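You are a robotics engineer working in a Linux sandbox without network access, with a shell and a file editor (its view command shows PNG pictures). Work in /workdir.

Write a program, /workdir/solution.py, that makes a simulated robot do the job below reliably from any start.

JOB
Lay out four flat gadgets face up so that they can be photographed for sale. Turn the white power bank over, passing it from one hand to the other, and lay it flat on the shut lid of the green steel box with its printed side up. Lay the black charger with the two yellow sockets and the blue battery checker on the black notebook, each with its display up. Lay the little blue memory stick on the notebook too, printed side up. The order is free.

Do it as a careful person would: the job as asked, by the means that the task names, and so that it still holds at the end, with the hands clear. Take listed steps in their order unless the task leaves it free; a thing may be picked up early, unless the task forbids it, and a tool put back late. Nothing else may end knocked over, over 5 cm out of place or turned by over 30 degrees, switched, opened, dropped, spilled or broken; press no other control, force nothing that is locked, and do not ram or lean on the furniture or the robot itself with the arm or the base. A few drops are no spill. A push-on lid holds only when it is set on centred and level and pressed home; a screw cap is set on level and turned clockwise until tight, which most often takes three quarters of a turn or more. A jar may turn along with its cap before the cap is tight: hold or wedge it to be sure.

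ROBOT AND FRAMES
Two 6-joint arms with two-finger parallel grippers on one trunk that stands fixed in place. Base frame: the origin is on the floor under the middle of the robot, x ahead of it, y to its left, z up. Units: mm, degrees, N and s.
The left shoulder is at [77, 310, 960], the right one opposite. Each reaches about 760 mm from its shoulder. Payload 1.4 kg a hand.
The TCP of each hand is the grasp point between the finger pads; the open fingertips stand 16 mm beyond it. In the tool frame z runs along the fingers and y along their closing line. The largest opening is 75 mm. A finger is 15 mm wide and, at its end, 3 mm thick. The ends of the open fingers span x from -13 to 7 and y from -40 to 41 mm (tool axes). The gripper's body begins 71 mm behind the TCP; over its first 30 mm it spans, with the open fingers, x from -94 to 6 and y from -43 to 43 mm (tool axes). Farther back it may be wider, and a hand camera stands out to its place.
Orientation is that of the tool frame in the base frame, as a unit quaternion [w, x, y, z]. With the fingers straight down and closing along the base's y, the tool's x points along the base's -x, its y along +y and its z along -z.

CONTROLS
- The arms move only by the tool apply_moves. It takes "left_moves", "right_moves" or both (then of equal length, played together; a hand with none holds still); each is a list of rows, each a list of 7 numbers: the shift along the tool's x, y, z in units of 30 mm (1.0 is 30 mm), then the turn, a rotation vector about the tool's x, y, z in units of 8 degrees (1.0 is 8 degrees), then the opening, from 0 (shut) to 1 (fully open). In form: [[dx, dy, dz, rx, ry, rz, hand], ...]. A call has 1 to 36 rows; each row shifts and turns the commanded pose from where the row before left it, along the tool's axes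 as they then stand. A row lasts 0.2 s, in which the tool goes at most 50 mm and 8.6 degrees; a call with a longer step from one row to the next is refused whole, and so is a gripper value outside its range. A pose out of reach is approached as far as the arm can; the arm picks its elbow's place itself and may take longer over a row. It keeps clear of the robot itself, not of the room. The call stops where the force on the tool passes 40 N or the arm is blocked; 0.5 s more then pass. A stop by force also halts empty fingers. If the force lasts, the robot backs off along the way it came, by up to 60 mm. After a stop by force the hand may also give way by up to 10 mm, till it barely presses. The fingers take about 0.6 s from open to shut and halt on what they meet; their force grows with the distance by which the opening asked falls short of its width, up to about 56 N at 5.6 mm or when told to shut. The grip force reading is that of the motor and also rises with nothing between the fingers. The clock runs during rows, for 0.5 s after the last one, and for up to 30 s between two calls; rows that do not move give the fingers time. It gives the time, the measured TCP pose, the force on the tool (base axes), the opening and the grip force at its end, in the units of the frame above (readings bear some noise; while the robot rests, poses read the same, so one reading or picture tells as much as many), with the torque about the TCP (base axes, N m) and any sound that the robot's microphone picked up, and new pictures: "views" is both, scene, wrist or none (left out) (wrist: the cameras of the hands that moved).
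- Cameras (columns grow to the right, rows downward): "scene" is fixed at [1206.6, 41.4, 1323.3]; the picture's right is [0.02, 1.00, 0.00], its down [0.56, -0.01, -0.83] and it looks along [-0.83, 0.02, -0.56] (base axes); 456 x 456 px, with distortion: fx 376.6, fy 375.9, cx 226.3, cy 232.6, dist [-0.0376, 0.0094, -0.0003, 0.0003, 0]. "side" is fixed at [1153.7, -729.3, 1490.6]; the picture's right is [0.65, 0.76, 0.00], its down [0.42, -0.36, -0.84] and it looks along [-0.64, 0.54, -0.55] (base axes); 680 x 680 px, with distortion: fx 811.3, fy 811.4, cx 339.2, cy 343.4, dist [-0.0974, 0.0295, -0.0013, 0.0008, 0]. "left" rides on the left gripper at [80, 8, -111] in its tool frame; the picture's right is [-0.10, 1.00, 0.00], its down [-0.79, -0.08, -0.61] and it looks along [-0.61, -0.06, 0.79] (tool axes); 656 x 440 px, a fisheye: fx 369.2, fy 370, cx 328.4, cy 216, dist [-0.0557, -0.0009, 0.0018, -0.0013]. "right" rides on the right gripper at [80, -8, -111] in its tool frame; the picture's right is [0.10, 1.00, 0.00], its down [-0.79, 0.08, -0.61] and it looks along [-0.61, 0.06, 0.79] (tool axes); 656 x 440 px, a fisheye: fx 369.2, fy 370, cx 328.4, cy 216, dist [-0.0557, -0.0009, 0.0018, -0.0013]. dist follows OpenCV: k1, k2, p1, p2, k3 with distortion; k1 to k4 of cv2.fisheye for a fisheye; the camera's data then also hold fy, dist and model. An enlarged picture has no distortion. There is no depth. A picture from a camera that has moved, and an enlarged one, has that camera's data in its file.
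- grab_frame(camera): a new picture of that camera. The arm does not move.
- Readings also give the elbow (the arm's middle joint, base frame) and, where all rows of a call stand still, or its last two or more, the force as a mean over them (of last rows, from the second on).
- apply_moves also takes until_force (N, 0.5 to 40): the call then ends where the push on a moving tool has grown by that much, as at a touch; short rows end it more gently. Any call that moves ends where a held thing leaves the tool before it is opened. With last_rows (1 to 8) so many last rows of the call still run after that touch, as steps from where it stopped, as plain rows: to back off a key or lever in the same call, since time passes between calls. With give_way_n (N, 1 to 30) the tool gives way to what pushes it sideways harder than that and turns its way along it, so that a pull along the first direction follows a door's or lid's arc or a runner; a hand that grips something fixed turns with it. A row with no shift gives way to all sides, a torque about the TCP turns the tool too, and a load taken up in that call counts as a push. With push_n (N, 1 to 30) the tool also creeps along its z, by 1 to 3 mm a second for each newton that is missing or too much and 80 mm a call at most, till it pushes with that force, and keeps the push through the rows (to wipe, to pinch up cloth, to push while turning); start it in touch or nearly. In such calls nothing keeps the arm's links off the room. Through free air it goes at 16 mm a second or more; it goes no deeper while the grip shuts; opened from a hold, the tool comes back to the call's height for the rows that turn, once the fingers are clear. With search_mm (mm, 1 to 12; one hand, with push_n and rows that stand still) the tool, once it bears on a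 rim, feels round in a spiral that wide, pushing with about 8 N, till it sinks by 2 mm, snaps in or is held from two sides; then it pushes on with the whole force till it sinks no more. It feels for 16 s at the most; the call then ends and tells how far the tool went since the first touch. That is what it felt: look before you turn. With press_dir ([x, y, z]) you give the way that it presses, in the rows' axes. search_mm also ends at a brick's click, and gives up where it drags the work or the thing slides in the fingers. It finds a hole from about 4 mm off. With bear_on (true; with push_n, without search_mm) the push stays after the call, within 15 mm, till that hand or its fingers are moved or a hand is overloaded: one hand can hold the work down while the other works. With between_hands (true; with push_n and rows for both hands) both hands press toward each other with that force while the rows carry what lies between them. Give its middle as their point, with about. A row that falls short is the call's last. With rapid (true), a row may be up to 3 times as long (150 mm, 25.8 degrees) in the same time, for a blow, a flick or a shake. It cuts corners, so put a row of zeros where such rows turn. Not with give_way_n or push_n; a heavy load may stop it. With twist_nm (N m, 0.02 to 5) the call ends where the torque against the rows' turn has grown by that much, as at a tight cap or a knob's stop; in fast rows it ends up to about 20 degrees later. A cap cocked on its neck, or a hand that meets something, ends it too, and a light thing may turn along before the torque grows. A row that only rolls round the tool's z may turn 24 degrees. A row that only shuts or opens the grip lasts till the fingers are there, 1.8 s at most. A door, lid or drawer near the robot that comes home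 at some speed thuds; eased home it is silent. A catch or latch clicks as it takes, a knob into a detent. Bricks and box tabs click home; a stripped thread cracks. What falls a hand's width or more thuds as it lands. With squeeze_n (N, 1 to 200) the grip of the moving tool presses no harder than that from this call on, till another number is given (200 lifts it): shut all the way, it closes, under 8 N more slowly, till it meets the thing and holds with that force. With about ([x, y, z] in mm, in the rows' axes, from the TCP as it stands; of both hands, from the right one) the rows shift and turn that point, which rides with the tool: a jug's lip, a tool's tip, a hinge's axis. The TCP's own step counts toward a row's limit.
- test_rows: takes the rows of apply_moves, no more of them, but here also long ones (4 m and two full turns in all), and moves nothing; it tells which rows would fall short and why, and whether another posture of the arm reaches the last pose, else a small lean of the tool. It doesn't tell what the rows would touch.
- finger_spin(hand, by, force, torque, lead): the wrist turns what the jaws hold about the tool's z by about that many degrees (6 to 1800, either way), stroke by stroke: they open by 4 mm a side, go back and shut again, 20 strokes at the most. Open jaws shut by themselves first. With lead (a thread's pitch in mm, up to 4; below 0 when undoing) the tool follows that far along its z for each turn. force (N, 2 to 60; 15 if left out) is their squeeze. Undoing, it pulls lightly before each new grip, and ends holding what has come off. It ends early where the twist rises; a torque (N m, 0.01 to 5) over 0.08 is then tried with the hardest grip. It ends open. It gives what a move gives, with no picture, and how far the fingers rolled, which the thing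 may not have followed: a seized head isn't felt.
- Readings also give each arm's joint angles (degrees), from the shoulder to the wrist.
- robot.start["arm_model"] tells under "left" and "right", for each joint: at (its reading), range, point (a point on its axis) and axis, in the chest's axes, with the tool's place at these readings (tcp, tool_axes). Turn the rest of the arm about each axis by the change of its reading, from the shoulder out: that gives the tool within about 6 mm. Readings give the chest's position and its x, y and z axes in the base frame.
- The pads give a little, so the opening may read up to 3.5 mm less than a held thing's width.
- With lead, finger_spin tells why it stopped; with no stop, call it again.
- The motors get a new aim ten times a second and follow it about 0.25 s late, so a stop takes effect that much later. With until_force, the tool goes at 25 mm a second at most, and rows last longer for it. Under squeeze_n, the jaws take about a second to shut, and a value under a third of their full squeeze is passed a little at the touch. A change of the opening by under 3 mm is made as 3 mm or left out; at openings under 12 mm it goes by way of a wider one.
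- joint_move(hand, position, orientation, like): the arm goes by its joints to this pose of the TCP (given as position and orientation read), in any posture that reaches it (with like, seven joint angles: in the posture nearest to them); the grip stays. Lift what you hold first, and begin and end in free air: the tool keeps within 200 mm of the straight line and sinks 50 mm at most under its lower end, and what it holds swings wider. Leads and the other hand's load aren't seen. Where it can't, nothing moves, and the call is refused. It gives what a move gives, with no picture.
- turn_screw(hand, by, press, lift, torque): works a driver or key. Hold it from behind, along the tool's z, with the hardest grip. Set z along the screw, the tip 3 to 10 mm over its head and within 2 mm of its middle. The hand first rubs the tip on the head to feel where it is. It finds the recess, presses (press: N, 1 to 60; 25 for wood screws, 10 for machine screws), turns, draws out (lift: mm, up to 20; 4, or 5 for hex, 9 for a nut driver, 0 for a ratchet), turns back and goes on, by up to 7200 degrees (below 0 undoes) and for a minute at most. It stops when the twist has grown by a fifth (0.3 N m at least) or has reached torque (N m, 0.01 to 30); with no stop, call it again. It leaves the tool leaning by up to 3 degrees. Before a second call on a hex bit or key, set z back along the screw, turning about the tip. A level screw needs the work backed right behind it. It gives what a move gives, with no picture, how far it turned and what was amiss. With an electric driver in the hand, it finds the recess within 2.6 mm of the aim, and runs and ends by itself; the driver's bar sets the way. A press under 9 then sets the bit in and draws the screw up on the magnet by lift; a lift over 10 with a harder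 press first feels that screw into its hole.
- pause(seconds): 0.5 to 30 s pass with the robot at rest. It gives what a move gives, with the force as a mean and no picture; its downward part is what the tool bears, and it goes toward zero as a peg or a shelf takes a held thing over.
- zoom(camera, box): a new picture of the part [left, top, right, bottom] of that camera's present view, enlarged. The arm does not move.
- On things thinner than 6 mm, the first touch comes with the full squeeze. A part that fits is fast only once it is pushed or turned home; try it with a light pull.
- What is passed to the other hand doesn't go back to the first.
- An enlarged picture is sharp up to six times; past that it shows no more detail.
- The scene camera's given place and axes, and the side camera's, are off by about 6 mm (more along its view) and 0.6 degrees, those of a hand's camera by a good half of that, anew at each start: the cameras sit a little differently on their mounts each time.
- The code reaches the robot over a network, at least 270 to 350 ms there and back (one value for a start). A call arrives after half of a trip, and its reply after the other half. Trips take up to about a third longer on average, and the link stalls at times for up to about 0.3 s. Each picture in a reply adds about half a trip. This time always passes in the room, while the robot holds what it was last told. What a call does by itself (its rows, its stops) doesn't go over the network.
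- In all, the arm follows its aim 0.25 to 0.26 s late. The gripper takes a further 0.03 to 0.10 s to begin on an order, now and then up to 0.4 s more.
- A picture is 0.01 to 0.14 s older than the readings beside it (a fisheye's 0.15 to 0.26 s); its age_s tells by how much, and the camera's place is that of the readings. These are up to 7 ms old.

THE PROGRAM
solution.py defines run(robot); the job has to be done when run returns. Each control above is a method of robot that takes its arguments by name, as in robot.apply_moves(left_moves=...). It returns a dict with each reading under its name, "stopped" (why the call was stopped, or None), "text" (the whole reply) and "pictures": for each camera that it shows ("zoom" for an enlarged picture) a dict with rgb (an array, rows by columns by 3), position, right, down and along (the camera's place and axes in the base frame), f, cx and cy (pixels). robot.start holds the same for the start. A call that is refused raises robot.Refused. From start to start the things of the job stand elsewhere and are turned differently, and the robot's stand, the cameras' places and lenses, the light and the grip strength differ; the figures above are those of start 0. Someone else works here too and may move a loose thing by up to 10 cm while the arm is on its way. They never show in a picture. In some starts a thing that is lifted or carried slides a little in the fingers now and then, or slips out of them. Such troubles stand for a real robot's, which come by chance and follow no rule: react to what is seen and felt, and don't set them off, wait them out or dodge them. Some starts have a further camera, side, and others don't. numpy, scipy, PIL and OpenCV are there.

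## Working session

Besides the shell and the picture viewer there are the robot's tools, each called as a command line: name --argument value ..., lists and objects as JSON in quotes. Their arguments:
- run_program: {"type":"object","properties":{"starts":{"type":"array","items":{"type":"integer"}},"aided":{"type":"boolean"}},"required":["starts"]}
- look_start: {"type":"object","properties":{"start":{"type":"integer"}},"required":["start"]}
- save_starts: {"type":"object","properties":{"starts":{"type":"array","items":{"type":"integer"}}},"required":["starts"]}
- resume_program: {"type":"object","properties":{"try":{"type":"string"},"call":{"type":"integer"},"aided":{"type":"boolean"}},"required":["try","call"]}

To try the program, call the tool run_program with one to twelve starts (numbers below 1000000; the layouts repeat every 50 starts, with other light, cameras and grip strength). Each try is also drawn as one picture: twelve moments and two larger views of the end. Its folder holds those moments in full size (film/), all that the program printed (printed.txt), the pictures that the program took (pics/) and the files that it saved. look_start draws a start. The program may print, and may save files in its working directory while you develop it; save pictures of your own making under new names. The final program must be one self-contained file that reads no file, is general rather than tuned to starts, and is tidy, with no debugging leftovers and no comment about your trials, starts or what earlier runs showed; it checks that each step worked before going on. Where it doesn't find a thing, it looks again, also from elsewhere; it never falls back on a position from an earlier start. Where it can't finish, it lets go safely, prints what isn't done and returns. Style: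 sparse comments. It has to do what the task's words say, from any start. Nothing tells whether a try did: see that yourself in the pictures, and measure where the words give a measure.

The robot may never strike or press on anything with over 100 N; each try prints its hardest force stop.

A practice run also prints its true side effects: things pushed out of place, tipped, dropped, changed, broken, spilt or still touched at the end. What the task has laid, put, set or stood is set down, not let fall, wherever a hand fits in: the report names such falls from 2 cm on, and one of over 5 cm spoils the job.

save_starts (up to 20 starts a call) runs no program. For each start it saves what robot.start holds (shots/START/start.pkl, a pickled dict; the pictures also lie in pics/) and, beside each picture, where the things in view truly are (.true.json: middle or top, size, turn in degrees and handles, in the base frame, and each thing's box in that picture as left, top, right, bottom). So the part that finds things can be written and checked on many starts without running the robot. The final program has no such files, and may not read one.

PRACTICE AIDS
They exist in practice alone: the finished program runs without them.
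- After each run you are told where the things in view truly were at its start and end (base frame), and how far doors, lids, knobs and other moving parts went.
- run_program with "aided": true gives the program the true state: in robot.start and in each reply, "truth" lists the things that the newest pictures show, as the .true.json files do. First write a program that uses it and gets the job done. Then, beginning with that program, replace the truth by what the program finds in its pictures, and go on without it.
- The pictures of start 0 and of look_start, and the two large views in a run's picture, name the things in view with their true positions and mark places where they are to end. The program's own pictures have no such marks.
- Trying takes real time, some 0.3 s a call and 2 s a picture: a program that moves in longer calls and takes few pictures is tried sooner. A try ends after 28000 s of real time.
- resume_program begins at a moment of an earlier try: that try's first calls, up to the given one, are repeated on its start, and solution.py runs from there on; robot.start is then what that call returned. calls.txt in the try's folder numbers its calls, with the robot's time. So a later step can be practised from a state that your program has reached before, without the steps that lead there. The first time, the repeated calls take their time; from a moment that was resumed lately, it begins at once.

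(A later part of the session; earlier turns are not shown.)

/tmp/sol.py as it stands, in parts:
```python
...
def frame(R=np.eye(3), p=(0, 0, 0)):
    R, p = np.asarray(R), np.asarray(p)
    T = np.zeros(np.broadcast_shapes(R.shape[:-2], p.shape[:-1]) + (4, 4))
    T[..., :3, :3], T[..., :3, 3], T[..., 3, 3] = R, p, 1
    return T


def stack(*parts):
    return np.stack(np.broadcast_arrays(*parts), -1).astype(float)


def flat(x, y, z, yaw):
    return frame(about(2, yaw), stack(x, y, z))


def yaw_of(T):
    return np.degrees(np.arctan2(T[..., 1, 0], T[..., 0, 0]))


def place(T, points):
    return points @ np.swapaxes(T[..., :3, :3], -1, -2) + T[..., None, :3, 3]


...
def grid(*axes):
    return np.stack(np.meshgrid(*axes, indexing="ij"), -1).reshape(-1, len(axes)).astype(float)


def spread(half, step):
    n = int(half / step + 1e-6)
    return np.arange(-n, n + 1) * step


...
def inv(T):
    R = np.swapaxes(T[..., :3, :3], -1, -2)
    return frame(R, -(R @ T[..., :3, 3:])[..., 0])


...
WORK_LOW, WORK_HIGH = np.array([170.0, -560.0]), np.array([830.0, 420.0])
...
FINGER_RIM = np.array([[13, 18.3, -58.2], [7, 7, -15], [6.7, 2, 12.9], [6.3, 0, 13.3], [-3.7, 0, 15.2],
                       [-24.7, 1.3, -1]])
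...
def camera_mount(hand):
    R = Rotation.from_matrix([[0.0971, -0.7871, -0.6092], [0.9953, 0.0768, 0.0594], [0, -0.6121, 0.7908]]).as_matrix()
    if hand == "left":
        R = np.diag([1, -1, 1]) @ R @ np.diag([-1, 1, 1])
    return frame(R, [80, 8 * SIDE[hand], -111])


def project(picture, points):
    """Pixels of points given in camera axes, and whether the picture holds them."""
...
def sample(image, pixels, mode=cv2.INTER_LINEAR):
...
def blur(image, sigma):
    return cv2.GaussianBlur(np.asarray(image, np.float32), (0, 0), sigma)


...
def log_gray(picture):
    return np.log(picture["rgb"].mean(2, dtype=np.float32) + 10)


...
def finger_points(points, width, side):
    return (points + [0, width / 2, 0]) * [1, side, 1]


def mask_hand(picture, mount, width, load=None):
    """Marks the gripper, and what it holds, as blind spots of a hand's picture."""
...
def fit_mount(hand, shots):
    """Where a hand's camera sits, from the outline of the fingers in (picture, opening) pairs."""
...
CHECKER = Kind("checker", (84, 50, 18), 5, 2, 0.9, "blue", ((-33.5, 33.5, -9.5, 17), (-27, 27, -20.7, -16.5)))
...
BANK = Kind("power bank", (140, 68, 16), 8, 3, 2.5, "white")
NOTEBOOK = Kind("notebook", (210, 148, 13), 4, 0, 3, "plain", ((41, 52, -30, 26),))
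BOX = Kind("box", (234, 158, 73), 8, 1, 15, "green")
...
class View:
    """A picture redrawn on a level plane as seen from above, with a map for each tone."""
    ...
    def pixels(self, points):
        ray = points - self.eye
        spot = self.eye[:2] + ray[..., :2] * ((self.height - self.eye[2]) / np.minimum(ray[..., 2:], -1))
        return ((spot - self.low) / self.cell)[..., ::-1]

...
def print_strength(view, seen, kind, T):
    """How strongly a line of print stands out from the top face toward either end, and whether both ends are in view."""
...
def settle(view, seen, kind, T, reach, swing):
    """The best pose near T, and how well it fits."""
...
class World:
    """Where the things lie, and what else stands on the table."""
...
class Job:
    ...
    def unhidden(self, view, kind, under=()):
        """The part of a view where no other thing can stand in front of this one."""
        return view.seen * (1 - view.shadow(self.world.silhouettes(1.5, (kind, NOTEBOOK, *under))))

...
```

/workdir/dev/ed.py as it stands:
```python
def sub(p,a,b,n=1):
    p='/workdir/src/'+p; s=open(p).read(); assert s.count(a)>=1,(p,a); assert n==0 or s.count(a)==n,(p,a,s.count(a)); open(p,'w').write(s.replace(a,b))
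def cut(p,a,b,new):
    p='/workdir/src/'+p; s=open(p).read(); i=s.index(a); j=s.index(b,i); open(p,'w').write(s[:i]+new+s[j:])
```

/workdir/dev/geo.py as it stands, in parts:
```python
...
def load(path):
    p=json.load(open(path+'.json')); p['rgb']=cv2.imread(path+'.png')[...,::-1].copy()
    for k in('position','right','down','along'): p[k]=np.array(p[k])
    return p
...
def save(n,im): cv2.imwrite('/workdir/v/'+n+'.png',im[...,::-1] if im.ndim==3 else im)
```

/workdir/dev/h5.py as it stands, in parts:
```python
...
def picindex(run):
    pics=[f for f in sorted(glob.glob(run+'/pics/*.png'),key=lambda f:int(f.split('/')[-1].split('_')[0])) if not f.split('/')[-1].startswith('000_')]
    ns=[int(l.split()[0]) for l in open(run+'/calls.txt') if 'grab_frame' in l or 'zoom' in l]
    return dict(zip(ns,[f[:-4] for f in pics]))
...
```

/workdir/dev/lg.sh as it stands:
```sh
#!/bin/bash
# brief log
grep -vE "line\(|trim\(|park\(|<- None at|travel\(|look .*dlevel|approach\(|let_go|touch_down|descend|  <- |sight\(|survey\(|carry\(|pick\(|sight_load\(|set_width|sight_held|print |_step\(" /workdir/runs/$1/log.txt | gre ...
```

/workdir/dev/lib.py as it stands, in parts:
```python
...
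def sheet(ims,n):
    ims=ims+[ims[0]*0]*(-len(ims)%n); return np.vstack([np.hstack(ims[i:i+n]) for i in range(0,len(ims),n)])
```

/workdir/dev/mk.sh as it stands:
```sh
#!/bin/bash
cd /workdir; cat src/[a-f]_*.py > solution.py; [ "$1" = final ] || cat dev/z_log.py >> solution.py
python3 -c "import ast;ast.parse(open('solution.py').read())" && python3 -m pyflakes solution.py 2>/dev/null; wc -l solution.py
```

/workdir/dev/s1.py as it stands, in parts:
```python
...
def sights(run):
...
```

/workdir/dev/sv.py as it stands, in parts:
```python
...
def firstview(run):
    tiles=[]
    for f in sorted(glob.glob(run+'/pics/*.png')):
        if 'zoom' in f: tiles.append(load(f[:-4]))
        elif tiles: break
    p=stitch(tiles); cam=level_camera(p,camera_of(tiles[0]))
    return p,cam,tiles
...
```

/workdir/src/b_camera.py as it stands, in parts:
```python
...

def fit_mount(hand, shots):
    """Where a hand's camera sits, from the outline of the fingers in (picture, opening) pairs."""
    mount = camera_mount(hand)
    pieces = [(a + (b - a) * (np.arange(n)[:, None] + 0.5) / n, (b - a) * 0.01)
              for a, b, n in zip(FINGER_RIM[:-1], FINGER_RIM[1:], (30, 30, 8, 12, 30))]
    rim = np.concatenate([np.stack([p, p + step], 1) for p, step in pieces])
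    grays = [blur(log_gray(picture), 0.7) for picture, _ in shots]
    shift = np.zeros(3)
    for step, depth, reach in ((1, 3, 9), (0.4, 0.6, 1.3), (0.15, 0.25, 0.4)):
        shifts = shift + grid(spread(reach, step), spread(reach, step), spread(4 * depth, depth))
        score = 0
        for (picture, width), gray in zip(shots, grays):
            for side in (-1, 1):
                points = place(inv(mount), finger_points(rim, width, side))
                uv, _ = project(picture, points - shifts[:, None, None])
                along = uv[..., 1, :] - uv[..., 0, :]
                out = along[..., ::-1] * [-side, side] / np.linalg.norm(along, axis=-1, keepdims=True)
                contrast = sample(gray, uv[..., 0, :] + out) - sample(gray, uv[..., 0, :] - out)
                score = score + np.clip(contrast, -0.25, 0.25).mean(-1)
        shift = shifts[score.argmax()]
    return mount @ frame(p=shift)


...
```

```bash
cd /workdir/dev; cat > t15.py <<'E'
from t7 import *
run='/workdir/runs/023_start178'
rec=pickle.load(open(run+'/rec.pkl','rb')); d=pickle.load(open(run+'/looks.pkl','rb'))
for s in sights(run):
    if s['n']!=113: continue
    r=[r for r in rec if r['n']<=s['n']][-1]; print(r['w'], r['n'])
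    pic=mask_hand(s['pic'],d['arms'][r['hand']][0],r['w'])
    v=View(pic,s['camera'],s['exp'][:2,3]-170,s['exp'][:2,3]+170,0.5)
    j=Job.__new__(Job); j.world=World(); j.world.poses={BOX:flat(413.2,204.5,756.5,0),CHECKER:flat(488.4,-95.5,742,82),NOTEBOOK:flat(561.2,-132.1,726.5,172.4)}
    seen=j.unhidden(v,BANK,[])
    T,fit=settle(v,seen,BANK,s['exp'],26,7); print(T[:3,3],yaw_of(T),fit)
    for dx in np.arange(-1,1.1,.25): print(dx,print_strength(v,seen,BANK,T@flat(dx,0,0,0)),print_strength(v,seen,BANK,T@flat(0,dx,0,0)))
    im=v.rgb.copy(); im[seen<0.5]=im[seen<0.5]//2+np.array([100,0,0],np.uint8)
    save('a',im)
E
python3 t15.py; grep -n "def sample" -A14 ../src/*.py
```

```text
34.6 112
[424.94  51.58 728.  ] -2.813122962841914 0.9764519333839417
-1.0 (0.002009868621826172, True) (0.002995014190673828, True)
-0.75 (0.0020499229431152344, True) (0.0033884048461914062, True)
-0.5 (0.0018458366394042969, True) (0.0020923614501953125, True)
-0.25 (0.0014681816101074219, True) (0.0012707710266113281, True)
0.0 (0.0016021728515625, True) (0.0016021728515625, True)
0.25 (0.0014863014221191406, True) (0.0011668205261230469, True)
0.5 (0.0016188621520996094, True) (0.001094818115234375, True)
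0.75 (0.0014748573303222656, True) (0.0011296272277832031, True)
1.0 (0.001613616943359375, True) (0.0014009475708007812, True)
../src/b_camera.py:49:def sample(image, pixels, mode=cv2.INTER_LINEAR):
../src/b_camera.py-50-    pixels = np.asarray(pixels, np.float32)
../src/b_camera.py-51-    count = pixels.size // 2
../src/b_camera.py-52-    packed = np.zeros((-(-count // 1024) * 1024, 2), np.float32)
../src/b_camera.py-53-    packed[:count] = pixels.reshape(-1, 2)
../src/b_camera.py-54-    values = cv2.remap(image, packed.reshape(-1, 1024, 2), None, mode)
../src/b_camera.py-55-    return values.reshape((-1,) + image.shape[2:])[:count].reshape(pixels.shape[:-1] + image.shape[2:])
../src/b_camera.py-56-
../src/b_camera.py-57-
../src/b_camera.py-58-def blur(image, sigma):
../src/b_camera.py-59-    return cv2.GaussianBlur(np.asarray(image, np.float32), (0, 0), sigma)
../src/b_camera.py-60-
../src/b_camera.py-61-
../src/b_camera.py-62-def ramp(value, low, high):
../src/b_camera.py-63-    return np.clip((value - low) / (high - low), 0, 1).astype(np.float32)
```

```bash
cd /workdir/dev; cat > t15.py <<'E'
from t7 import *
run='/workdir/runs/023_start178'
rec=pickle.load(open(run+'/rec.pkl','rb')); d=pickle.load(open(run+'/looks.pkl','rb'))
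idx=picindex(run)
shots=[(load(idx[n]),74.9) for n in (9,14,16,18,146)]
ms=[fit_mount('right',shots[:k]) for k in range(1,6)]
for m in ms+[d['arms']['right'][0]]: print((inv(camera_mount('right'))@m)[:3,3])
for s in sights(run):
    if s['n']!=113: continue
    for m in ms:
      pic=mask_hand(s['pic'],m,34.6)
      v=View(pic,s['camera'],s['exp'][:2,3]-170,s['exp'][:2,3]+170,0.5)
      print(print_strength(v,v.seen,BANK,s['got']))
E
python3 t15.py; ls ../runs/023_start178/pics | grep -E "^(1[01])" | head -30; grep -n "^ *11[0-4]" ../runs/023_start178/calls.txt | cut -c1-200
```

```text
[-1.45  8.65 -6.2 ]
[-0.4   1.   11.05]
[-0.4   0.85 11.05]
[ 4.45  3.45 -5.6 ]
[ 5.    3.75 -8.05]
[ 2.85  2.4  -0.6 ]
(0.0009799003601074219, False)
(0.0009799003601074219, True)
(0.0009799003601074219, True)
(0.004562854766845703, True)
(0.02213287353515625, True)
100_zoom.json
100_zoom.png
102_zoom.json
102_zoom.png
103_zoom.json
103_zoom.png
104_zoom.json
104_zoom.png
105_zoom.json
105_zoom.png
106_zoom.json
106_zoom.png
107_zoom.json
107_zoom.png
110_right.json
110_right.png
112_right.json
112_right.png
117_right.json
117_right.png
119_right.json
119_right.png
110:110 173.7 s zoom
111:111 174.3 s zoom
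112:112 178.5 s apply_moves
113:113 178.8 s grab_frame
114:114 181.0 s apply_moves
```

```bash
cd /workdir/dev; grep -n "picindex" -A12 h5.py | head -40; grep -n "look right\|set_width(right" ../runs/023_start178/log.txt | cut -c1-170 | head -20; sed -n 1,112p ../src/b_camera.py
```

```text
3:def picindex(run):
4-    pics=[f for f in sorted(glob.glob(run+'/pics/*.png'),key=lambda f:int(f.split('/')[-1].split('_')[0])) if not f.split('/')[-1].startswith('000_')]
5-    ns=[int(l.split()[0]) for l in open(run+'/calls.txt') if 'grab_frame' in l or 'zoom' in l]
6-    return dict(zip(ns,[f[:-4] for f in pics]))
7-def carries(pat):
8-    for run in sorted(glob.glob('/workdir/runs/'+pat)):
9:        d=pickle.load(open(run+'/looks.pkl','rb')); idx=picindex(run)
10-        for L in d['looks']:
11-            if L['load']:
12-                k=[k for k in KINDS if k.name==L['load'][0]][0]; mount=d['arms'][L['hand']][0]
13-                yield dict(name=run.split('start')[-1]+':%d'%L['n'],kind=k,grasp=L['load'][1],mount=mount,camera=L['camera'],pic=load(idx[L['n']]),hand=L['hand'])
14-def box(im,c,G,col):
15-    k=c['kind']; h=np.array(k.size)/2; C=grid(*zip(-h,h)); segs=[(a,b) for a in C for b in C if np.count_nonzero(a-b)==1 and (a[2]>0 and b[2]>0)]
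16-    for x0,x1,y0,y1 in k.marks[:1]:
17-        r=np.array([[x0,y0,h[2]],[x1,y0,h[2]],[x1,y1,h[2]],[x0,y1,h[2]],[x0,y0,h[2]]]); segs+=list(zip(r,r[1:]))
18-    for a,b in segs:
19-        uv,_=project(c['pic'],place(inv(c['mount'])@inv(G),a+(b-a)*np.linspace(0,1,12)[:,None])); cv2.polylines(im,[uv.astype(np.int32)],False,col,1)
20-if __name__=='__main__':
21-    ims=[]
13:  10    4.8       look right dlevel [ 3.7 -1.9  2.5 -2.6]
27:  14   24.7           look right NO LEVEL
33:  16   28.5           look right dlevel [-8.1 -0.5  0.  -0. ]
39:  18   31.1           look right dlevel [-2.5 -0.  -0.  -0. ]
46:  20   36.8       set_width(right, 0) -> None at <305.3 -230.5 743.5 az99.9 t9.9 r-0.1> w61.6 F[-1.  -0.7  2. ]
52:  24   47.3       look right dlevel [ 9.  -0.6  0.6 -0.1]
59:  27   50.3       look right dlevel [ 0.3  0.1  0.1 -0. ]
69:  31   57.6       set_width(right, 72.00) -> None at <578.3 -137.9 760.8 az-97.7 t4.2 r0.4> w71.6 F[-3.4 -0.7  2.6]
91:  44   76.9           look right dlevel [ 0.3  0.3 -0.4  0.1]
97:  46   79.8           look right dlevel [ 0.3  0.1  0.1 -0.3]
104:  48   84.3       set_width(right, 0) -> None at <422.9 -425.6 735.2 az-27.0 t0.5 r-0.1> w0.0 F[ 0.3 -0.8  1.8]
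105:  49   85.9       set_width(right, 34) -> None at <423.4 -425.8 735.2 az-26.9 t0.4 r-0.1> w34.0 F[-0.9 -0.7  1.2]
109:  50   87.9     set_width(right, 46.00) -> None at <423.3 -425.6 735.1 az-26.9 t0.5 r-0.1> w46.0 F[-2.   0.4  1.6]
130:  63  102.5           look right dlevel [ 2.5 -0.1  0.1  0.3]
137:  66  107.0           look right dlevel [ 0.4  0.   0.  -0. ]
145:  69  112.7       set_width(right, 0) -> None at <423.6 -424.8 737.5 az-27.6 t-27.3 r-0.1> w16.6 F[-0.5  0.5  1.3]
150:  73  119.3       look right dlevel [ 3.4 -0.5 -0.  -0.2]
160:  77  126.7       set_width(right, 26.00) -> None at <492.5 -172.1 746.7 az-7.8 t-26.8 r-0.0> w26.8 F[-2.7 -0.5  2.2]
176:  89  141.0           look right dlevel [-1.7 -0.8 -0.4 -0.3]
182:  91  143.9           look right dlevel [-0.4 -0.2 -0.1  0.1]


# ---------------------------------------------------------------- cameras

MAT_PITCH = 14.05
MAT_WAVES = np.array([k / MAT_PITCH * about(2, a)[:2, 0] for k, first in ((3, 0), (3 ** 0.5, 30))
                      for a in (first, first + 60, first + 120)])
WORK_LOW, WORK_HIGH = np.array([170.0, -560.0]), np.array([830.0, 420.0])

# Rim of a finger as its camera sees it, in tool axes; y counts outward from the pad.
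FINGER_RIM = np.array([[13, 18.3, -58.2], [7, 7, -15], [6.7, 2, 12.9], [6.3, 0, 13.3], [-3.7, 0, 15.2],
                       [-24.7, 1.3, -1]])
FINGER_HULL = np.r_[FINGER_RIM, [[-47, 0, -31], [-94, 0, -65], [-94, 28, -65], [13, 28, -65]]]
PALM_HULL = grid((-94, 10), (-45, 45), (-67, -100))


def camera_of(picture):
    u, _, vt = np.linalg.svd(np.array([picture["right"], picture["down"], picture["along"]], float).T)
    return frame(u @ vt, picture["position"])


def camera_mount(hand):
    R = Rotation.from_matrix([[0.0971, -0.7871, -0.6092], [0.9953, 0.0768, 0.0594], [0, -0.6121, 0.7908]]).as_matrix()
    if hand == "left":
        R = np.diag([1, -1, 1]) @ R @ np.diag([-1, 1, 1])
    return frame(R, [80, 8 * SIDE[hand], -111])


def project(picture, points):
    """Pixels of points given in camera axes, and whether the picture holds them."""
    x, y, z = np.moveaxis(points, -1, 0)
    r = np.hypot(x, y) + 1e-9
    k = picture.get("dist")
    if picture.get("model") == "fisheye":
        t = np.arctan2(r, z)
        t2 = t * t
        scale = t * (1 + t2 * (k[0] + t2 * (k[1] + t2 * (k[2] + t2 * k[3])))) / r
    else:
        scale = 1 / np.maximum(z, 1)
        if k is not None:
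            r2 = (r * scale) ** 2
            scale = scale * (1 + r2 * (k[0] + r2 * k[1]))
    u, v = picture["cx"] + picture["f"] * x * scale, picture["cy"] + picture.get("fy", picture["f"]) * y * scale
    rows, columns = picture["rgb"].shape[:2]
    inside = (z > 0.2 * r) & (u > 1) & (u < columns - 2) & (v > 1) & (v < rows - 2)
    return np.stack([u, v], -1).astype(np.float32), inside


def sample(image, pixels, mode=cv2.INTER_LINEAR):
    pixels = np.asarray(pixels, np.float32)
    count = pixels.size // 2
    packed = np.zeros((-(-count // 1024) * 1024, 2), np.float32)
    packed[:count] = pixels.reshape(-1, 2)
    values = cv2.remap(image, packed.reshape(-1, 1024, 2), None, mode)
    return values.reshape((-1,) + image.shape[2:])[:count].reshape(pixels.shape[:-1] + image.shape[2:])


def blur(image, sigma):
    return cv2.GaussianBlur(np.asarray(image, np.float32), (0, 0), sigma)


def ramp(value, low, high):
    return np.clip((value - low) / (high - low), 0, 1).astype(np.float32)


def disc(size):
    size = 2 * max(1, round(size / 2)) + 1
    return cv2.getStructuringElement(cv2.MORPH_ELLIPSE, (size, size))


def log_gray(picture):
    return np.log(picture["rgb"].mean(2, dtype=np.float32) + 10)


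def zoom_boxes(picture):
    """Boxes that cover the work area at a little over a pixel a millimetre."""
    camera = camera_of(picture)
    x, y = grid(*[np.arange(a, b + 1, 20) for a, b in zip(WORK_LOW + 20, WORK_HIGH)]).T
    tops = grid(np.arange(260, 600, 20), np.arange(100, 400, 20), (TABLE + 75,))
    uv, inside = project(picture, place(inv(camera), np.r_[stack(x, y, TABLE), tops]))
    uv, limit = uv[inside], np.array(picture["rgb"].shape[1::-1])
    ray = np.r_[(WORK_LOW + WORK_HIGH) / 2, TABLE] - camera[:3, 3]
    size = int(min(limit.min(), limit[0] * 1.1 * picture["f"] * -ray[2] / (ray @ ray)))
    low, high = uv.min(0), uv.max(0)
    counts = np.ceil((high - low - 6) / (size - 6)).astype(int)
    corners = np.clip(grid(*map(np.linspace, low, high - size, counts)), 0, limit - size).astype(int)
    return [[*c.tolist(), *(c + size).tolist()] for c in corners if ((uv > c) & (uv < c + size)).all(1).sum() > 10]


def stitch(tiles):
    f = np.mean([t["f"] for t in tiles])
    shape = np.array(tiles[0]["rgb"].shape[1::-1])
    low = np.min([-np.array([t["cx"], t["cy"]]) * f / t["f"] for t in tiles], 0)
    high = np.max([(shape - [t["cx"], t["cy"]]) * f / t["f"] for t in tiles], 0)
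    size = tuple((high - low).astype(int).tolist())
    across, down = (np.minimum(np.arange(n), np.arange(n)[::-1]).astype(np.float32) for n in shape)
    fade, total, weight = np.minimum(down[:, None], across), 0, 0
    for t in tiles:
        k = f / t["f"]
        M = np.array([[k, 0, -t["cx"] * k - low[0]], [0, k, -t["cy"] * k - low[1]]])
        w = cv2.warpAffine(fade, M, size)
        rgb = cv2.warpAffine(t["rgb"], M, size, flags=cv2.INTER_CUBIC, borderMode=cv2.BORDER_REPLICATE)
        total, weight = total + rgb * w[..., None], weight + w
    rgb = (total / np.maximum(weight, 1e-3)[..., None]).astype(np.uint8)
    return dict(rgb=rgb, f=f, cx=-low[0], cy=-low[1], blind=(weight < 1).astype(np.uint8))


def finger_points(points, width, side):
    return (points + [0, width / 2, 0]) * [1, side, 1]


def mask_hand(picture, mount, width, load=None):
```

```bash
cd /workdir/dev; cat > t15.py <<'E'
from t7 import *
run='/workdir/runs/023_start178'
rec=pickle.load(open(run+'/rec.pkl','rb')); d=pickle.load(open(run+'/looks.pkl','rb'))
idx=picindex(run)
shots=[(load(idx[n]),74.9) for n in (10,14,16,18,146)]
ms=[fit_mount('right',shots[:k]) for k in range(1,6)]
for m in ms+[d['arms']['right'][0]]+[fit_mount('right',[s]) for s in shots]: print((inv(camera_mount('right'))@m)[:3,3])
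ims=[]
for (p,w) in shots:
    im=cv2.resize(p['rgb'],None,fx=1.5,fy=1.5)
    for m,col in ((ms[3],(255,0,0)),(ms[4],(0,255,0))):
        for side in (-1,1):
            uv,_=project(p,place(inv(m),finger_points(FINGER_RIM,w,side))); 
            for u in uv: cv2.circle(im,tuple(int(x) for x in u*1.5),2,col,-1)
    ims.append(im[180:,100:900])
save('a',sheet(ims[:4],2))
E
python3 t15.py
```

```text
[2.4  1.35 3.1 ]
[ 5.15  3.65 -8.15]
[ 4.6   2.85 -5.5 ]
[ 4.6   2.85 -5.5 ]
[ 2.85  2.55 -0.85]
[ 2.85  2.4  -0.6 ]
[2.4  1.35 3.1 ]
[ 5.4   3.75 -8.65]
[ 3.4   2.65 -2.15]
[ 5.15  3.35 -7.95]
[2.15 1.65 1.7 ]
```

View /workdir/v/a.png

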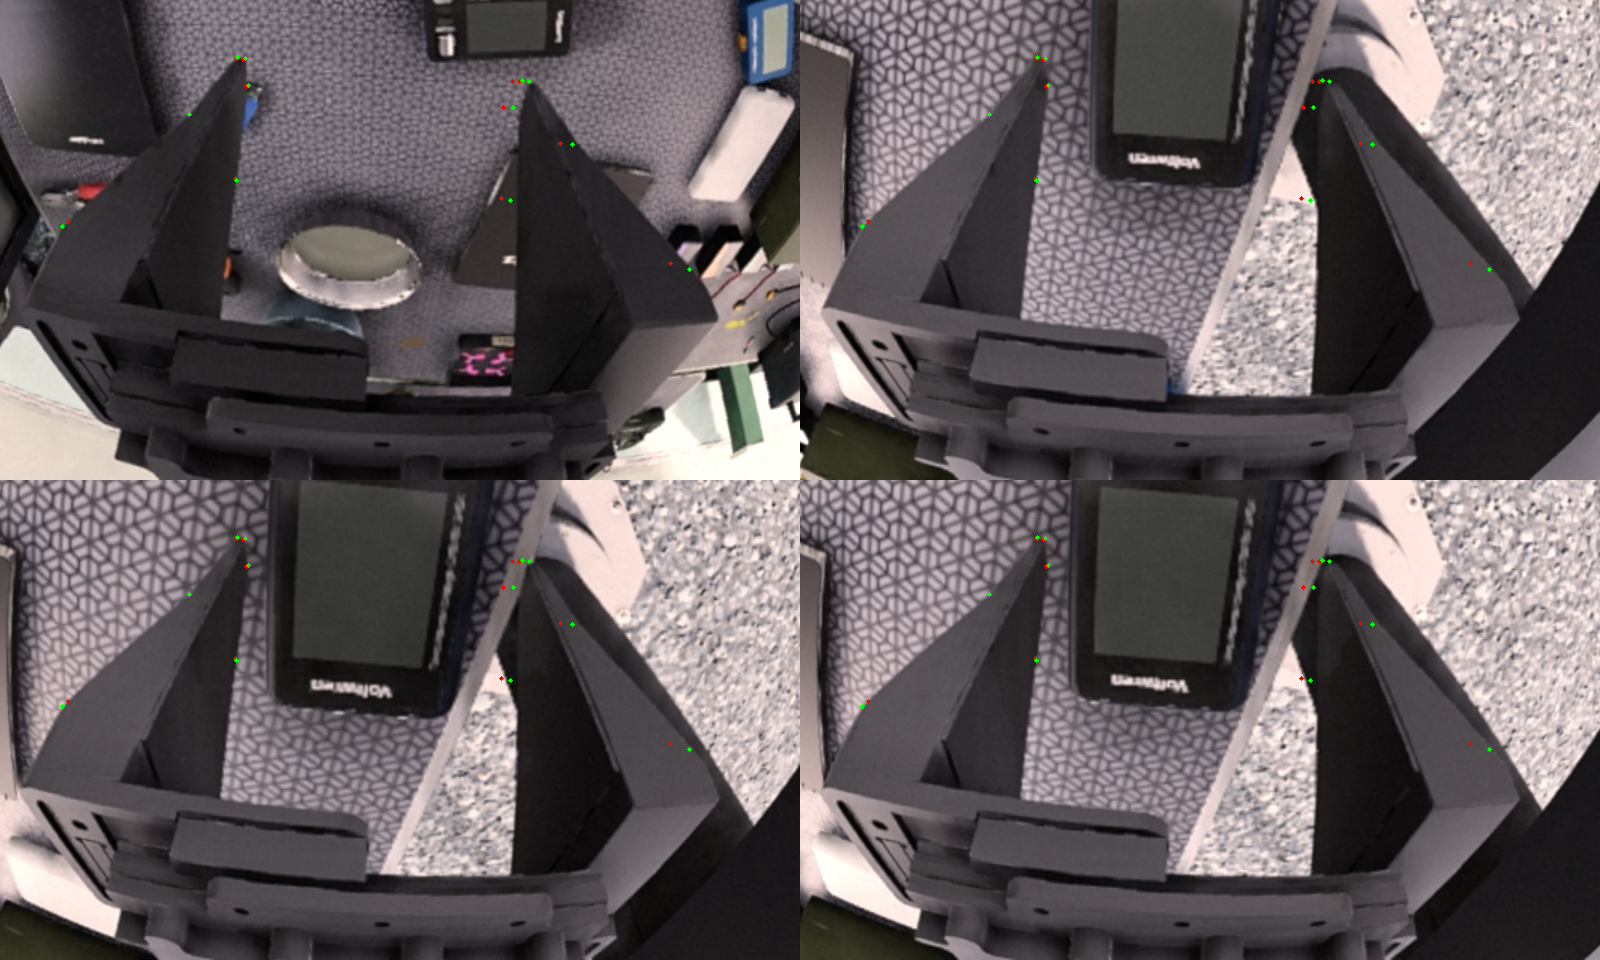

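```bash
cd /workdir/dev; cat > m1.py <<'E'
from h5 import *
from multiprocessing import Pool
def shots_of(run):
    rec=pickle.load(open(run+'/rec.pkl','rb')); idx=picindex(run); out={'left':[],'right':[]}
    for n,f in idx.items():
        hand=f.split('_')[-1]
        if hand not in out or len(out[hand])>=5: continue
        r=[r for r in rec if r['n']<=n and r['hand']==hand]
        w,ld=(r[-1]['w'],r[-1]['load']) if r else (74.9,None)
        if w>73 and not ld: out[hand].append((f,w))
    return out
def new_fit(hand, shots):
    mount = camera_mount(hand)
    pieces = [(a + (b - a) * (np.arange(n)[:, None] + 0.5) / n, (b - a) * 0.01)
              for a, b, n in zip(FINGER_RIM[:-1], FINGER_RIM[1:], (30, 30, 8, 12, 30))]
    rim = np.concatenate([np.stack([p, p + step], 1) for p, step in pieces])
    shift = np.zeros(3)
    for step, depth, reach, gap in ((1, 1.5, 9, 2.5), (0.4, 0.6, 1.3, 1.3), (0.15, 0.25, 0.4, 1)):
        shifts = shift + grid(spread(reach, step), spread(reach, step), spread(max(4 * depth, reach), depth))
        score = 0
        for picture, width in shots:
            gray = blur(log_gray(picture), 0.7 * gap)
            for side in (-1, 1):
                points = place(inv(mount), finger_points(rim, width, side))
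                uv, _ = project(picture, points - shifts[:, None, None])
                along = uv[..., 1, :] - uv[..., 0, :]
                out = gap * along[..., ::-1] * [-side, side] / np.linalg.norm(along, axis=-1, keepdims=True)
                contrast = sample(gray, uv[..., 0, :] + out) - sample(gray, uv[..., 0, :] - out)
                score = score + np.clip(contrast, -0.25, 0.25).mean(-1)
        shift = shifts[score.argmax()]
    return mount @ frame(p=shift)
def f(a):
    run,hand,sh=a
    sh=[(load(f),w) for f,w in sh]; M=inv(camera_mount(hand))
    return [[(M@fit(hand,sh[:k]))[:3,3] for k in (1,2,len(sh))] for fit in (fit_mount,new_fit)]
if __name__=='__main__':
    jobs=[(run,h,s) for run in sorted(glob.glob('/workdir/runs/02[0-3]*')) for h,s in shots_of(run).items() if len(s)>=2]
    with Pool(2) as P: A=np.array(P.map(f,jobs))
    pickle.dump((jobs,A),open('/tmp/m1.pkl','wb'))
    ref=A[:,1,2]; print(len(A),'mean',ref.mean(0),'sd',ref.std(0),'max',np.abs(ref).max(0))
    for i,name in enumerate(('old','new')):
        for k in range(3):
            e=np.linalg.norm(A[:,i,k]-ref,axis=1); print(name,k,np.percentile(e,[50,90,97,100]).round(2),(e>2).sum())
    for j,a in zip(jobs,A):
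        if np.abs(a-a[1,2]).max()>2: print(j[0][-12:],j[1],a[0].round(1).tolist(),a[1].round(1).tolist())
E
time python3 m1.py
```

```text
Traceback (most recent call last):
  File "/workdir/dev/m1.py", line 37, in <module>
    jobs=[(run,h,s) for run in sorted(glob.glob('/workdir/runs/02[0-3]*')) for h,s in shots_of(run).items() if len(s)>=2]
                                                                                      ~~~~~~~~^^^^^
  File "/workdir/dev/m1.py", line 4, in shots_of
    rec=pickle.load(open(run+'/rec.pkl','rb')); idx=picindex(run); out={'left':[],'right':[]}
                    ~~~~^^^^^^^^^^^^^^^^^^^^^
FileNotFoundError: [Errno 2] No such file or directory: '/workdir/runs/020_start160/rec.pkl'

real	0m0.362s
user	0m0.488s
sys	0m0.029s
```

```bash
cd /workdir/dev; sed -i "s#sorted(glob.glob('/workdir/runs/02\[0-3\]\*')) for#sorted(glob.glob('/workdir/runs/01[6-9]*')+glob.glob('/workdir/runs/02*')) if os.path.exists(run+'/rec.pkl') for#" m1.py; time python3 m1.py
```

```text
90 mean [0.85 0.22 0.39] sd [2.02 2.16 3.89] max [6.6  5.05 9.35]
old 0 [0.53 1.46 1.75 8.9 ] 2
old 1 [0.41 1.39 1.74 3.08] 2
old 2 [0.12 0.45 1.59 5.14] 2
new 0 [0.51 1.54 1.81 8.85] 2
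new 1 [0.51 1.39 1.74 9.  ] 2
new 2 [0. 0. 0. 0.] 0
023_start173 left [[1.4, -4.7, -3.1], [1.4, -4.7, -3.1], [1.4, -4.6, -3.2]] [[1.6, -5.0, -1.7], [0.8, -2.2, -10.2], [1.6, -5.0, -1.7]]
023_start178 right [[2.4, 1.4, 3.1], [5.1, 3.6, -8.3], [2.8, 2.4, -0.6]] [[2.4, 1.4, 3.1], [4.8, 2.9, -6.4], [4.6, 2.7, -5.4]]
023_start205 left [[2.7, 0.2, -6.8], [2.6, 0.2, -7.1], [2.4, -0.0, -6.2]] [[2.6, 0.2, -7.2], [2.6, 0.2, -7.1], [2.2, -0.5, -4.3]]
real	1m38.254s
user	3m1.360s
sys	0m6.381s
```

```bash
cd /workdir/dev; python3 - <<'E'
s=open('m1.py').read()
s=s.replace("zip(FINGER_RIM[:-1], FINGER_RIM[1:], (30, 30, 8, 12, 30))]","zip(FINGER_RIM[:-1], FINGER_RIM[1:], (30, 30, 10, 10, 30))]")
s=s.replace("((1, 1.5, 9, 2.5), (0.4, 0.6, 1.3, 1.3), (0.15, 0.25, 0.4, 1))","((0.75, 1.5, 9, 1.4), (0.3, 0.6, 1.2, 1), (0.15, 0.25, 0.4, 1))")
s=s.replace("spread(max(4 * depth, reach), depth)","spread(max(4 * depth, 1.33*reach), depth)")
s=s.replace("score = score + np.clip(contrast, -0.25, 0.25).mean(-1)","runs = np.clip(contrast, -0.25, 0.25).reshape(len(shifts), -1, 10).mean(-1)\n                score = score + np.maximum(runs, -0.7 * runs).mean(-1)")
open('m1.py','w').write(s)
E
time python3 m1.py
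```

```text
90 mean [0.83 0.42 0.28] sd [2.   2.15 3.94] max [6.6  4.65 8.75]
old 0 [0.46 0.97 1.43 1.85] 0
old 1 [ 0.4   0.83  1.29 11.91] 1
old 2 [0.42 1.33 1.78 3.8 ] 2
new 0 [0.38 0.97 1.35 1.73] 0
new 1 [0.32 0.78 0.93 1.11] 0
new 2 [0. 0. 0. 0.] 0
023_start178 right [[2.4, 1.4, 3.1], [5.1, 3.6, -8.3], [2.8, 2.4, -0.6]] [[2.4, 1.3, 3.0], [2.1, 1.7, 3.1], [2.1, 1.7, 3.1]]
real	2m34.682s
user	4m31.917s
sys	0m15.305s
```

```bash
cd /workdir/dev; python3 - <<'E'
from ed import *
s=open('/workdir/src/b_camera.py').read()
a=s.index('def fit_mount'); b=s.index('    return mount @ frame(p=shift)')
s=s[:a]+'''def fit_mount(hand, shots):
    """Where a hand's camera sits, from the outline of the fingers in (picture, opening) pairs."""
    mount = camera_mount(hand)
    pieces = [(a + (b - a) * (np.arange(n)[:, None] + 0.5) / n, (b - a) * 0.01)
              for a, b, n in zip(FINGER_RIM[:-1], FINGER_RIM[1:], (30, 30, 10, 10, 30))]
    rim = np.concatenate([np.stack([p, p + step], 1) for p, step in pieces])
    shift = np.zeros(3)
    for step, reach, depth, gap in ((0.75, 9, 12, 1.4), (0.3, 1.2, 2.4, 1), (0.15, 0.45, 0.9, 1)):
        shifts = shift + grid(spread(reach, step), spread(reach, step), spread(depth, 2 * step))
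        score = 0
        for (picture, width), side in itertools.product(shots, (-1, 1)):
            gray = blur(log_gray(picture), 0.7 * gap)
            uv, _ = project(picture, place(inv(mount), finger_points(rim, width, side)) - shifts[:, None, None])
            along = uv[..., 1, :] - uv[..., 0, :]
            out = gap * along[..., ::-1] * [-side, side] / np.linalg.norm(along, axis=-1, keepdims=True)
            contrast = sample(gray, uv[..., 0, :] + out) - sample(gray, uv[..., 0, :] - out)
            runs = np.clip(contrast, -0.25, 0.25).reshape(len(shifts), -1, 10).mean(-1)
            score = score + np.maximum(runs, -0.7 * runs).mean(-1)   # the ground may be darker than the fingers
        shift = shifts[score.argmax()]
'''+s[b:]
open('/workdir/src/b_camera.py','w').write(s)
E
./mk.sh; cd ..; dev/lg.sh 023_start201 170 | grep -v "settle\|register" | head -60;  dev/lg.sh 023_start204 170 | grep -v "settle\|register" | head -70
```

```text
1894 solution.py
12 plan_gadget((left, right), (charger, checker, memory stick)) -> Carry(checker,left,cost 12.6,to [629.8 36.6 742.0 y164.9],grasp <20.1 -0.0 9.6 az180.0 t-34.0 r0.0>,not
20 lay(left, [629.8 36.6 742.0 y164.9], notebook)
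21 STOPPED stopped in row 7 (left hand): the held thing left the tool; the commanded pose is now the measured one
21 !! travel: Setback the left arm was stopped: stopped in row 7 (left hand): the held thing left the tool; the commanded pose is now the measured one
21 recover()
35 plan_gadget((left, right), (charger, checker, memory stick)) -> Carry(memory stick,right,cost 12.9,to [576.4 -23.5 737.5 y74.9],grasp <-9.2 0.0 12.6 az-0.0 t-34.0 r0.0
45 lay(right, [576.4 -23.5 737.5 y74.9], notebook)
47 follow_support(right, notebook)
55 recover()
55 set_aside(right, False)
55 lay(right, [435.0 -60.0 724.5 y-20.0], None, False)
57 SLID memory stick [-13.   0.  -8.   0.   0.   0.]
78 plan_gadget((left, right), (charger, checker, memory stick)) -> Carry(checker,left,cost 13.6,to [664.6 27.3 742.0 y164.9],grasp <8.1 -0.0 8.3 az180.0 t-45.0 r0.0>,note
86 lay(left, [664.6 27.3 742.0 y164.9], notebook)
88 follow_support(left, notebook)
105 plan_gadget((left, right), (charger, memory stick)) -> Carry(memory stick,right,cost 31.7,to [587.3 17.2 737.5 y74.9],grasp <-10.1 0.0 12.0 az-0.0 t-40.0 r0.0>,notebo
116 lay(right, [587.3 17.2 737.5 y74.9], notebook)
118 follow_support(right, notebook)
133 plan_gadget((left, right), (charger)) -> Carry(charger,right,cost 37.1,to [644.4 -47.9 749.5 y-15.1],grasp <-37.3 0.0 6.0 az-0.0 t-40.0 r0.0>,notebook) 
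142 lay(right, [644.4 -47.9 749.5 y-15.1], notebook)
143 STOPPED stopped in row 11 (right hand): the held thing left the tool; the commanded pose is now the measured one
143 !! travel: Setback the right arm was stopped: stopped in row 11 (right hand): the held thing left the tool; the commanded pose is now the measured one
143 recover()
155 plan_gadget((left, right), (charger)) -> Carry(charger,right,cost 41.2,to [644.4 -47.9 749.5 y-15.1],grasp <-37.3 0.0 6.0 az-0.0 t-40.0 r0.0>,notebook) 
163 lay(right, [644.4 -47.9 749.5 y-15.1], notebook)
165 follow_support(right, notebook)
179 plan_slide((right), power bank) -> (right, <430.5 140.7 752.5 az30.0 t-27.0 r0.0>, [-20. -20.   0.]) 
179 slide(power bank, right, <430.5 140.7 752.5 az30.0 t-27.0 r0.0>, [-20. -20.   0.])
209 pass_over(power bank)
209 plan_pass(power bank, right, ([-28.   -0.   -9.7] [ 52.6   0.  172.1]), left, <14.2 0.0 10.1 az-0.0 t-25.0 r0.0>) -> ([ 480. -140.  850.] [-89.4  11.8  11.8]) 
212 held [ 2.  -2.7  8.6  1.  -2.1  0.9] 0.56
212 take_over(power bank, ([ 483.4 -131.7  851.9] [-88.4  11.3  14.3]), <14.2 0.0 10.1 az-0.0 t-25.0 r0.0>)
214 held [ 2.4  0.   1.8  0.1 -0.8 -1. ] 0.62
217 held [-0.7 -0.1 -3.3 -0.3  0.4  0.1] 0.60
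223 held [ 0.5 -0.1 -0.3 -0.1 -0.1 -0.1] 0.60
226 held [ 0.6 -0.3  0.3 -0.  -0.1  0. ] 0.58
232 lay(left, [426.0 307.7 802.0 y-0.3], box)
234 follow_support(left, box)
249 recover()
249 run() -> None 
249 cpu 43
10 search((memory stick))
21 plan_gadget((left, right), (charger, checker, memory stick)) -> Carry(memory stick,right,cost 1.3,to [551.6 -40.6 737.5 y172.1],grasp <6.8 -0.0 13.2 az180.0 t-20.0 r0.
29 lay(right, [551.6 -40.6 737.5 y172.1], notebook)
31 follow_support(right, notebook)
44 search((memory stick))
49 plan_gadget((left, right), (charger, checker)) -> Carry(checker,right,cost 1.0,to [524.8 -104.0 742.0 y82.2],grasp <1.7 -0.0 10.1 az180.0 t10.0 r0.0>,notebook) 
57 lay(right, [524.8 -104.0 742.0 y82.2], notebook)
59 follow_support(right, notebook)
71 search((memory stick))
76 plan_gadget((left, right), (charger)) -> Carry(charger,right,cost 0.6,to [619.4 -123.0 749.5 y-7.8],grasp <-3.9 0.0 7.0 az-0.0 t-27.0 r0.0>,notebook) 
84 lay(right, [619.4 -123.0 749.5 y-7.8], notebook)
86 follow_support(right, notebook)
101 search((memory stick))
106 plan_slide((right), power bank) -> (right, <429.0 96.5 752.7 az-0.0 t-20.0 r0.0>, [-20. -20.   0.]) 
106 slide(power bank, right, <429.0 96.5 752.7 az-0.0 t-20.0 r0.0>, [-20. -20.   0.])
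123 search((memory stick))
135 STOPPED stopped in row 6 (right hand): the held thing left the tool; the commanded pose is now the measured one
135 !! line: Setback the right arm was stopped: stopped in row 6 (right hand): the held thing left the tool; the commanded pose is now the measured one
135 recover()
145 search((memory stick))
160 pass_over(power bank)
160 plan_pass(power bank, right, ([-29.3  -0.   -9. ] [ 52.6   0.  172.1]), left, <14.2 0.0 10.1 az-0.0 t-25.0 r0.0>) -> ([ 480. -140.  870.] [-89.4  11.8  11.8]) 
163 held [ 2.8 -3.8  4.6 -0.4 -0.7 -1.7] 0.63
163 take_over(power bank, ([ 485.  -136.3  873.8] [-89.8   9.8  10.9]), <14.2 0.0 10.1 az-0.0 t-25.0 r0.0>)
166 held [ 1.8 -0.6  3.   0.3 -0.7 -0.3] 0.59
168 held [-0.1  0.7 -2.4  0.1  0.2  0.1] 0.60
175 lay(left, [424.7 259.7 802.0 y0.0], box)
177 follow_support(left, box)
189 search((memory stick))
194 recover()
194 run() -> None 
194 cpu 47
```

```bash
cd /workdir/dev; cat sv.py; python3 sv.py 023/204
```

```text
from lib import *
def firstview(run):
    tiles=[]
    for f in sorted(glob.glob(run+'/pics/*.png')):
        if 'zoom' in f: tiles.append(load(f[:-4]))
        elif tiles: break
    p=stitch(tiles); cam=level_camera(p,camera_of(tiles[0]))
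    return p,cam,tiles
if __name__=='__main__':
    run=glob.glob('/workdir/runs/%s_start%s'%tuple(sys.argv[1].split('/')))[0]
    p,cam,tiles=firstview(run); print(len(tiles),cam is not None)
    cam=camera_of(tiles[0]) if cam is None else cam
    v=View(p,cam,WORK_LOW-[60,0],WORK_HIGH,1.0); im=v.rgb.copy()
    for k in KINDS:
        c=candidates(v,v.seen,k); print(k.name,[(np.round(T[:2,3]),round(float(yaw_of(T))),round(f,2)) for T,f in c[:3]])
        if c: draw(im,v,k,c[0][0])
    s=lambda a:cv2.resize(a,None,fx=.66,fy=.66,interpolation=cv2.INTER_AREA)
    save('a',sheet([s(im),s(g3(v.tones['plain'])),s(g3(v.tones['green'])),s(g3(v.tones['mat']))],2))
6 True
box [(array([425., 255.]), 0, 0.92), (array([464., 292.]), 90, 0.48), (array([504., 254.]), -1, 0.43)]
notebook [(array([593., -95.]), 172, 0.97), (array([ 389., -536.]), 180, 0.61), (array([ 454., -537.]), 180, 0.37)]
power bank [(array([434.,  96.]), -3, 1.0), (array([458.,  95.]), 178, 0.65), (array([ 610., -304.]), 20, 0.38)]
checker [(array([314.,   3.]), -130, 1.0), (array([ 294., -549.]), -90, 0.29), (array([578., 148.]), -173, 0.28)]
charger [(array([ 321., -266.]), 62, 1.16), (array([582., 244.]), -91, 0.58), (array([574., 115.]), -91, 0.57)]
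memory stick [(array([582.,  76.]), -15, 0.26), (array([599.,  76.]), -175, 0.25), (array([575.,  77.]), -17, 0.22)]
```

View /workdir/v/a.png

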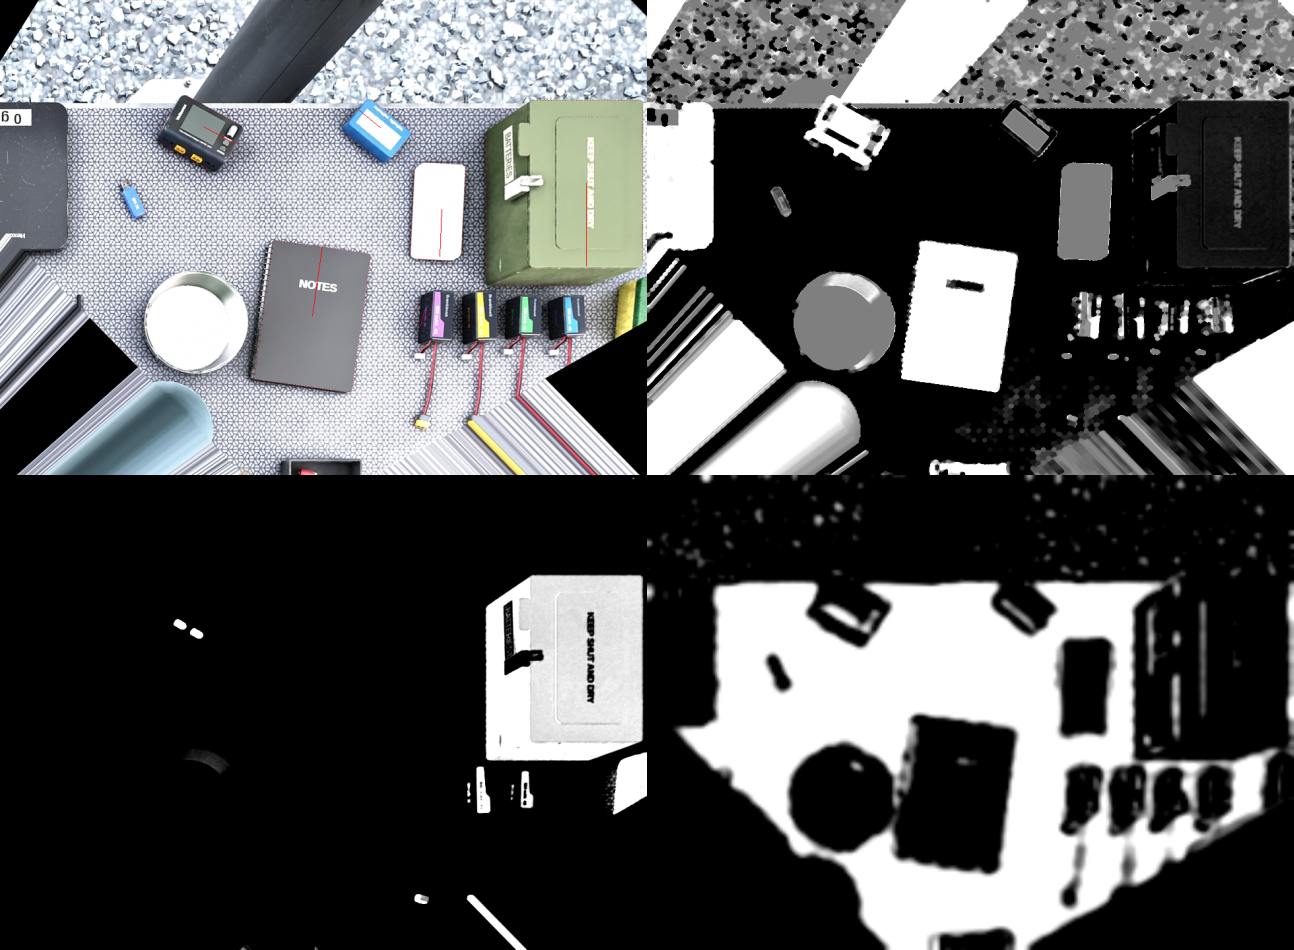

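```bash
cd /workdir/dev; cat > t16.py <<'E'
from sv import *
run='/workdir/runs/023_start204'
p,cam,tiles=firstview(run); v=View(p,cam,WORK_LOW-[60,0],WORK_HIGH,1.0)
for name,pt in (('stick',(410,-352,729)),('stick',(420,-360,729)),('stick',(428,-351,729)),('checker',(335,10,735)),('checker',(290,0,735))):
    px=v.pixels(np.array([pt],float)); c=sample(v.rgb,px)[0]; l=np.log(c+10.)-v.neutral; print(name,c,l[2]-l[0],(l[2]-l[1])/(l[2]-l[0]))
print(np.exp(v.neutral)-10)
E
python3 t16.py; grep -n "box\[" ../runs/023_start204/log.txt | head -1 | cut -c1-330; cat t14.py
```

```text
stick [117 121 139] 0.0685431321455594 0.7914146333847294
stick [224 244 248] 0.006422382222607048 -9.1675682017113
stick [132 194 248] 0.5059164399790479 0.3169231783370242
checker [254 255 255] -0.08743536450140255 0.8520916607500844
checker [113 198 254] 0.6725486604325903 0.24371185037121573
[168. 171. 185.]
36:  21   37.1     <- None box[424.7 254.8 756.5 y0.0] notebook[592.6 -94.7 726.5 y172.1] bank[434.2 96.5 728.0 y-2.8] checker[313.5 3.1 729.0 y-129.6] charger[321.4 -266.0 736.5 y61.6] stick[418.0 -360.1 724.5 y-155.5] edge 276.0
from st import *
from p3 import FL
def job(run):
    p,cam,ok=cached(run); j=Job.__new__(Job); j.world=World(); j.misses=Counter(); j.fallen=set()
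    l=FL(); l.reply.update(left_grip_width=75,right_grip_width=75); j.arms=[Arm(l,h) for h in SIDE]
    for a in j.arms: l.reply[a.hand+'_position']=list(a.rest[:3,3]); x,y,z,w=Rotation.from_matrix(a.rest[:3,:3]).as_quat(); l.reply[a.hand+'_orientation']=[w,x,y,z]
    return j,j.without_hands(View(p,cam,WORK_LOW-[60,0],WORK_HIGH+[0,140],1.0))
def one(a):
    s,run=a; j,v=job(run); j.world.find_edge(v); out=[]
    for k in KINDS:
        j.find(v,k,None); G=tp(s,k)
        if k not in j.world.poses: out.append(k.name+' MISSING')
        elif G is not None and np.linalg.norm((j.world.poses[k]-G)[:2,3])>22: out.append('%s off %s'%(k.name,(j.world.poses[k]-G)[:2,3]))
    return s,out
if __name__=='__main__':
    cv2.setNumThreads(1)
    print([r for r in Pool(2).map(one,runs().items()) if r[1]])
    j,v=job('/workdir/runs/022_start173'); save('a',(v.rgb*(0.4+0.6*v.seen[...,None])).astype(np.uint8))
```

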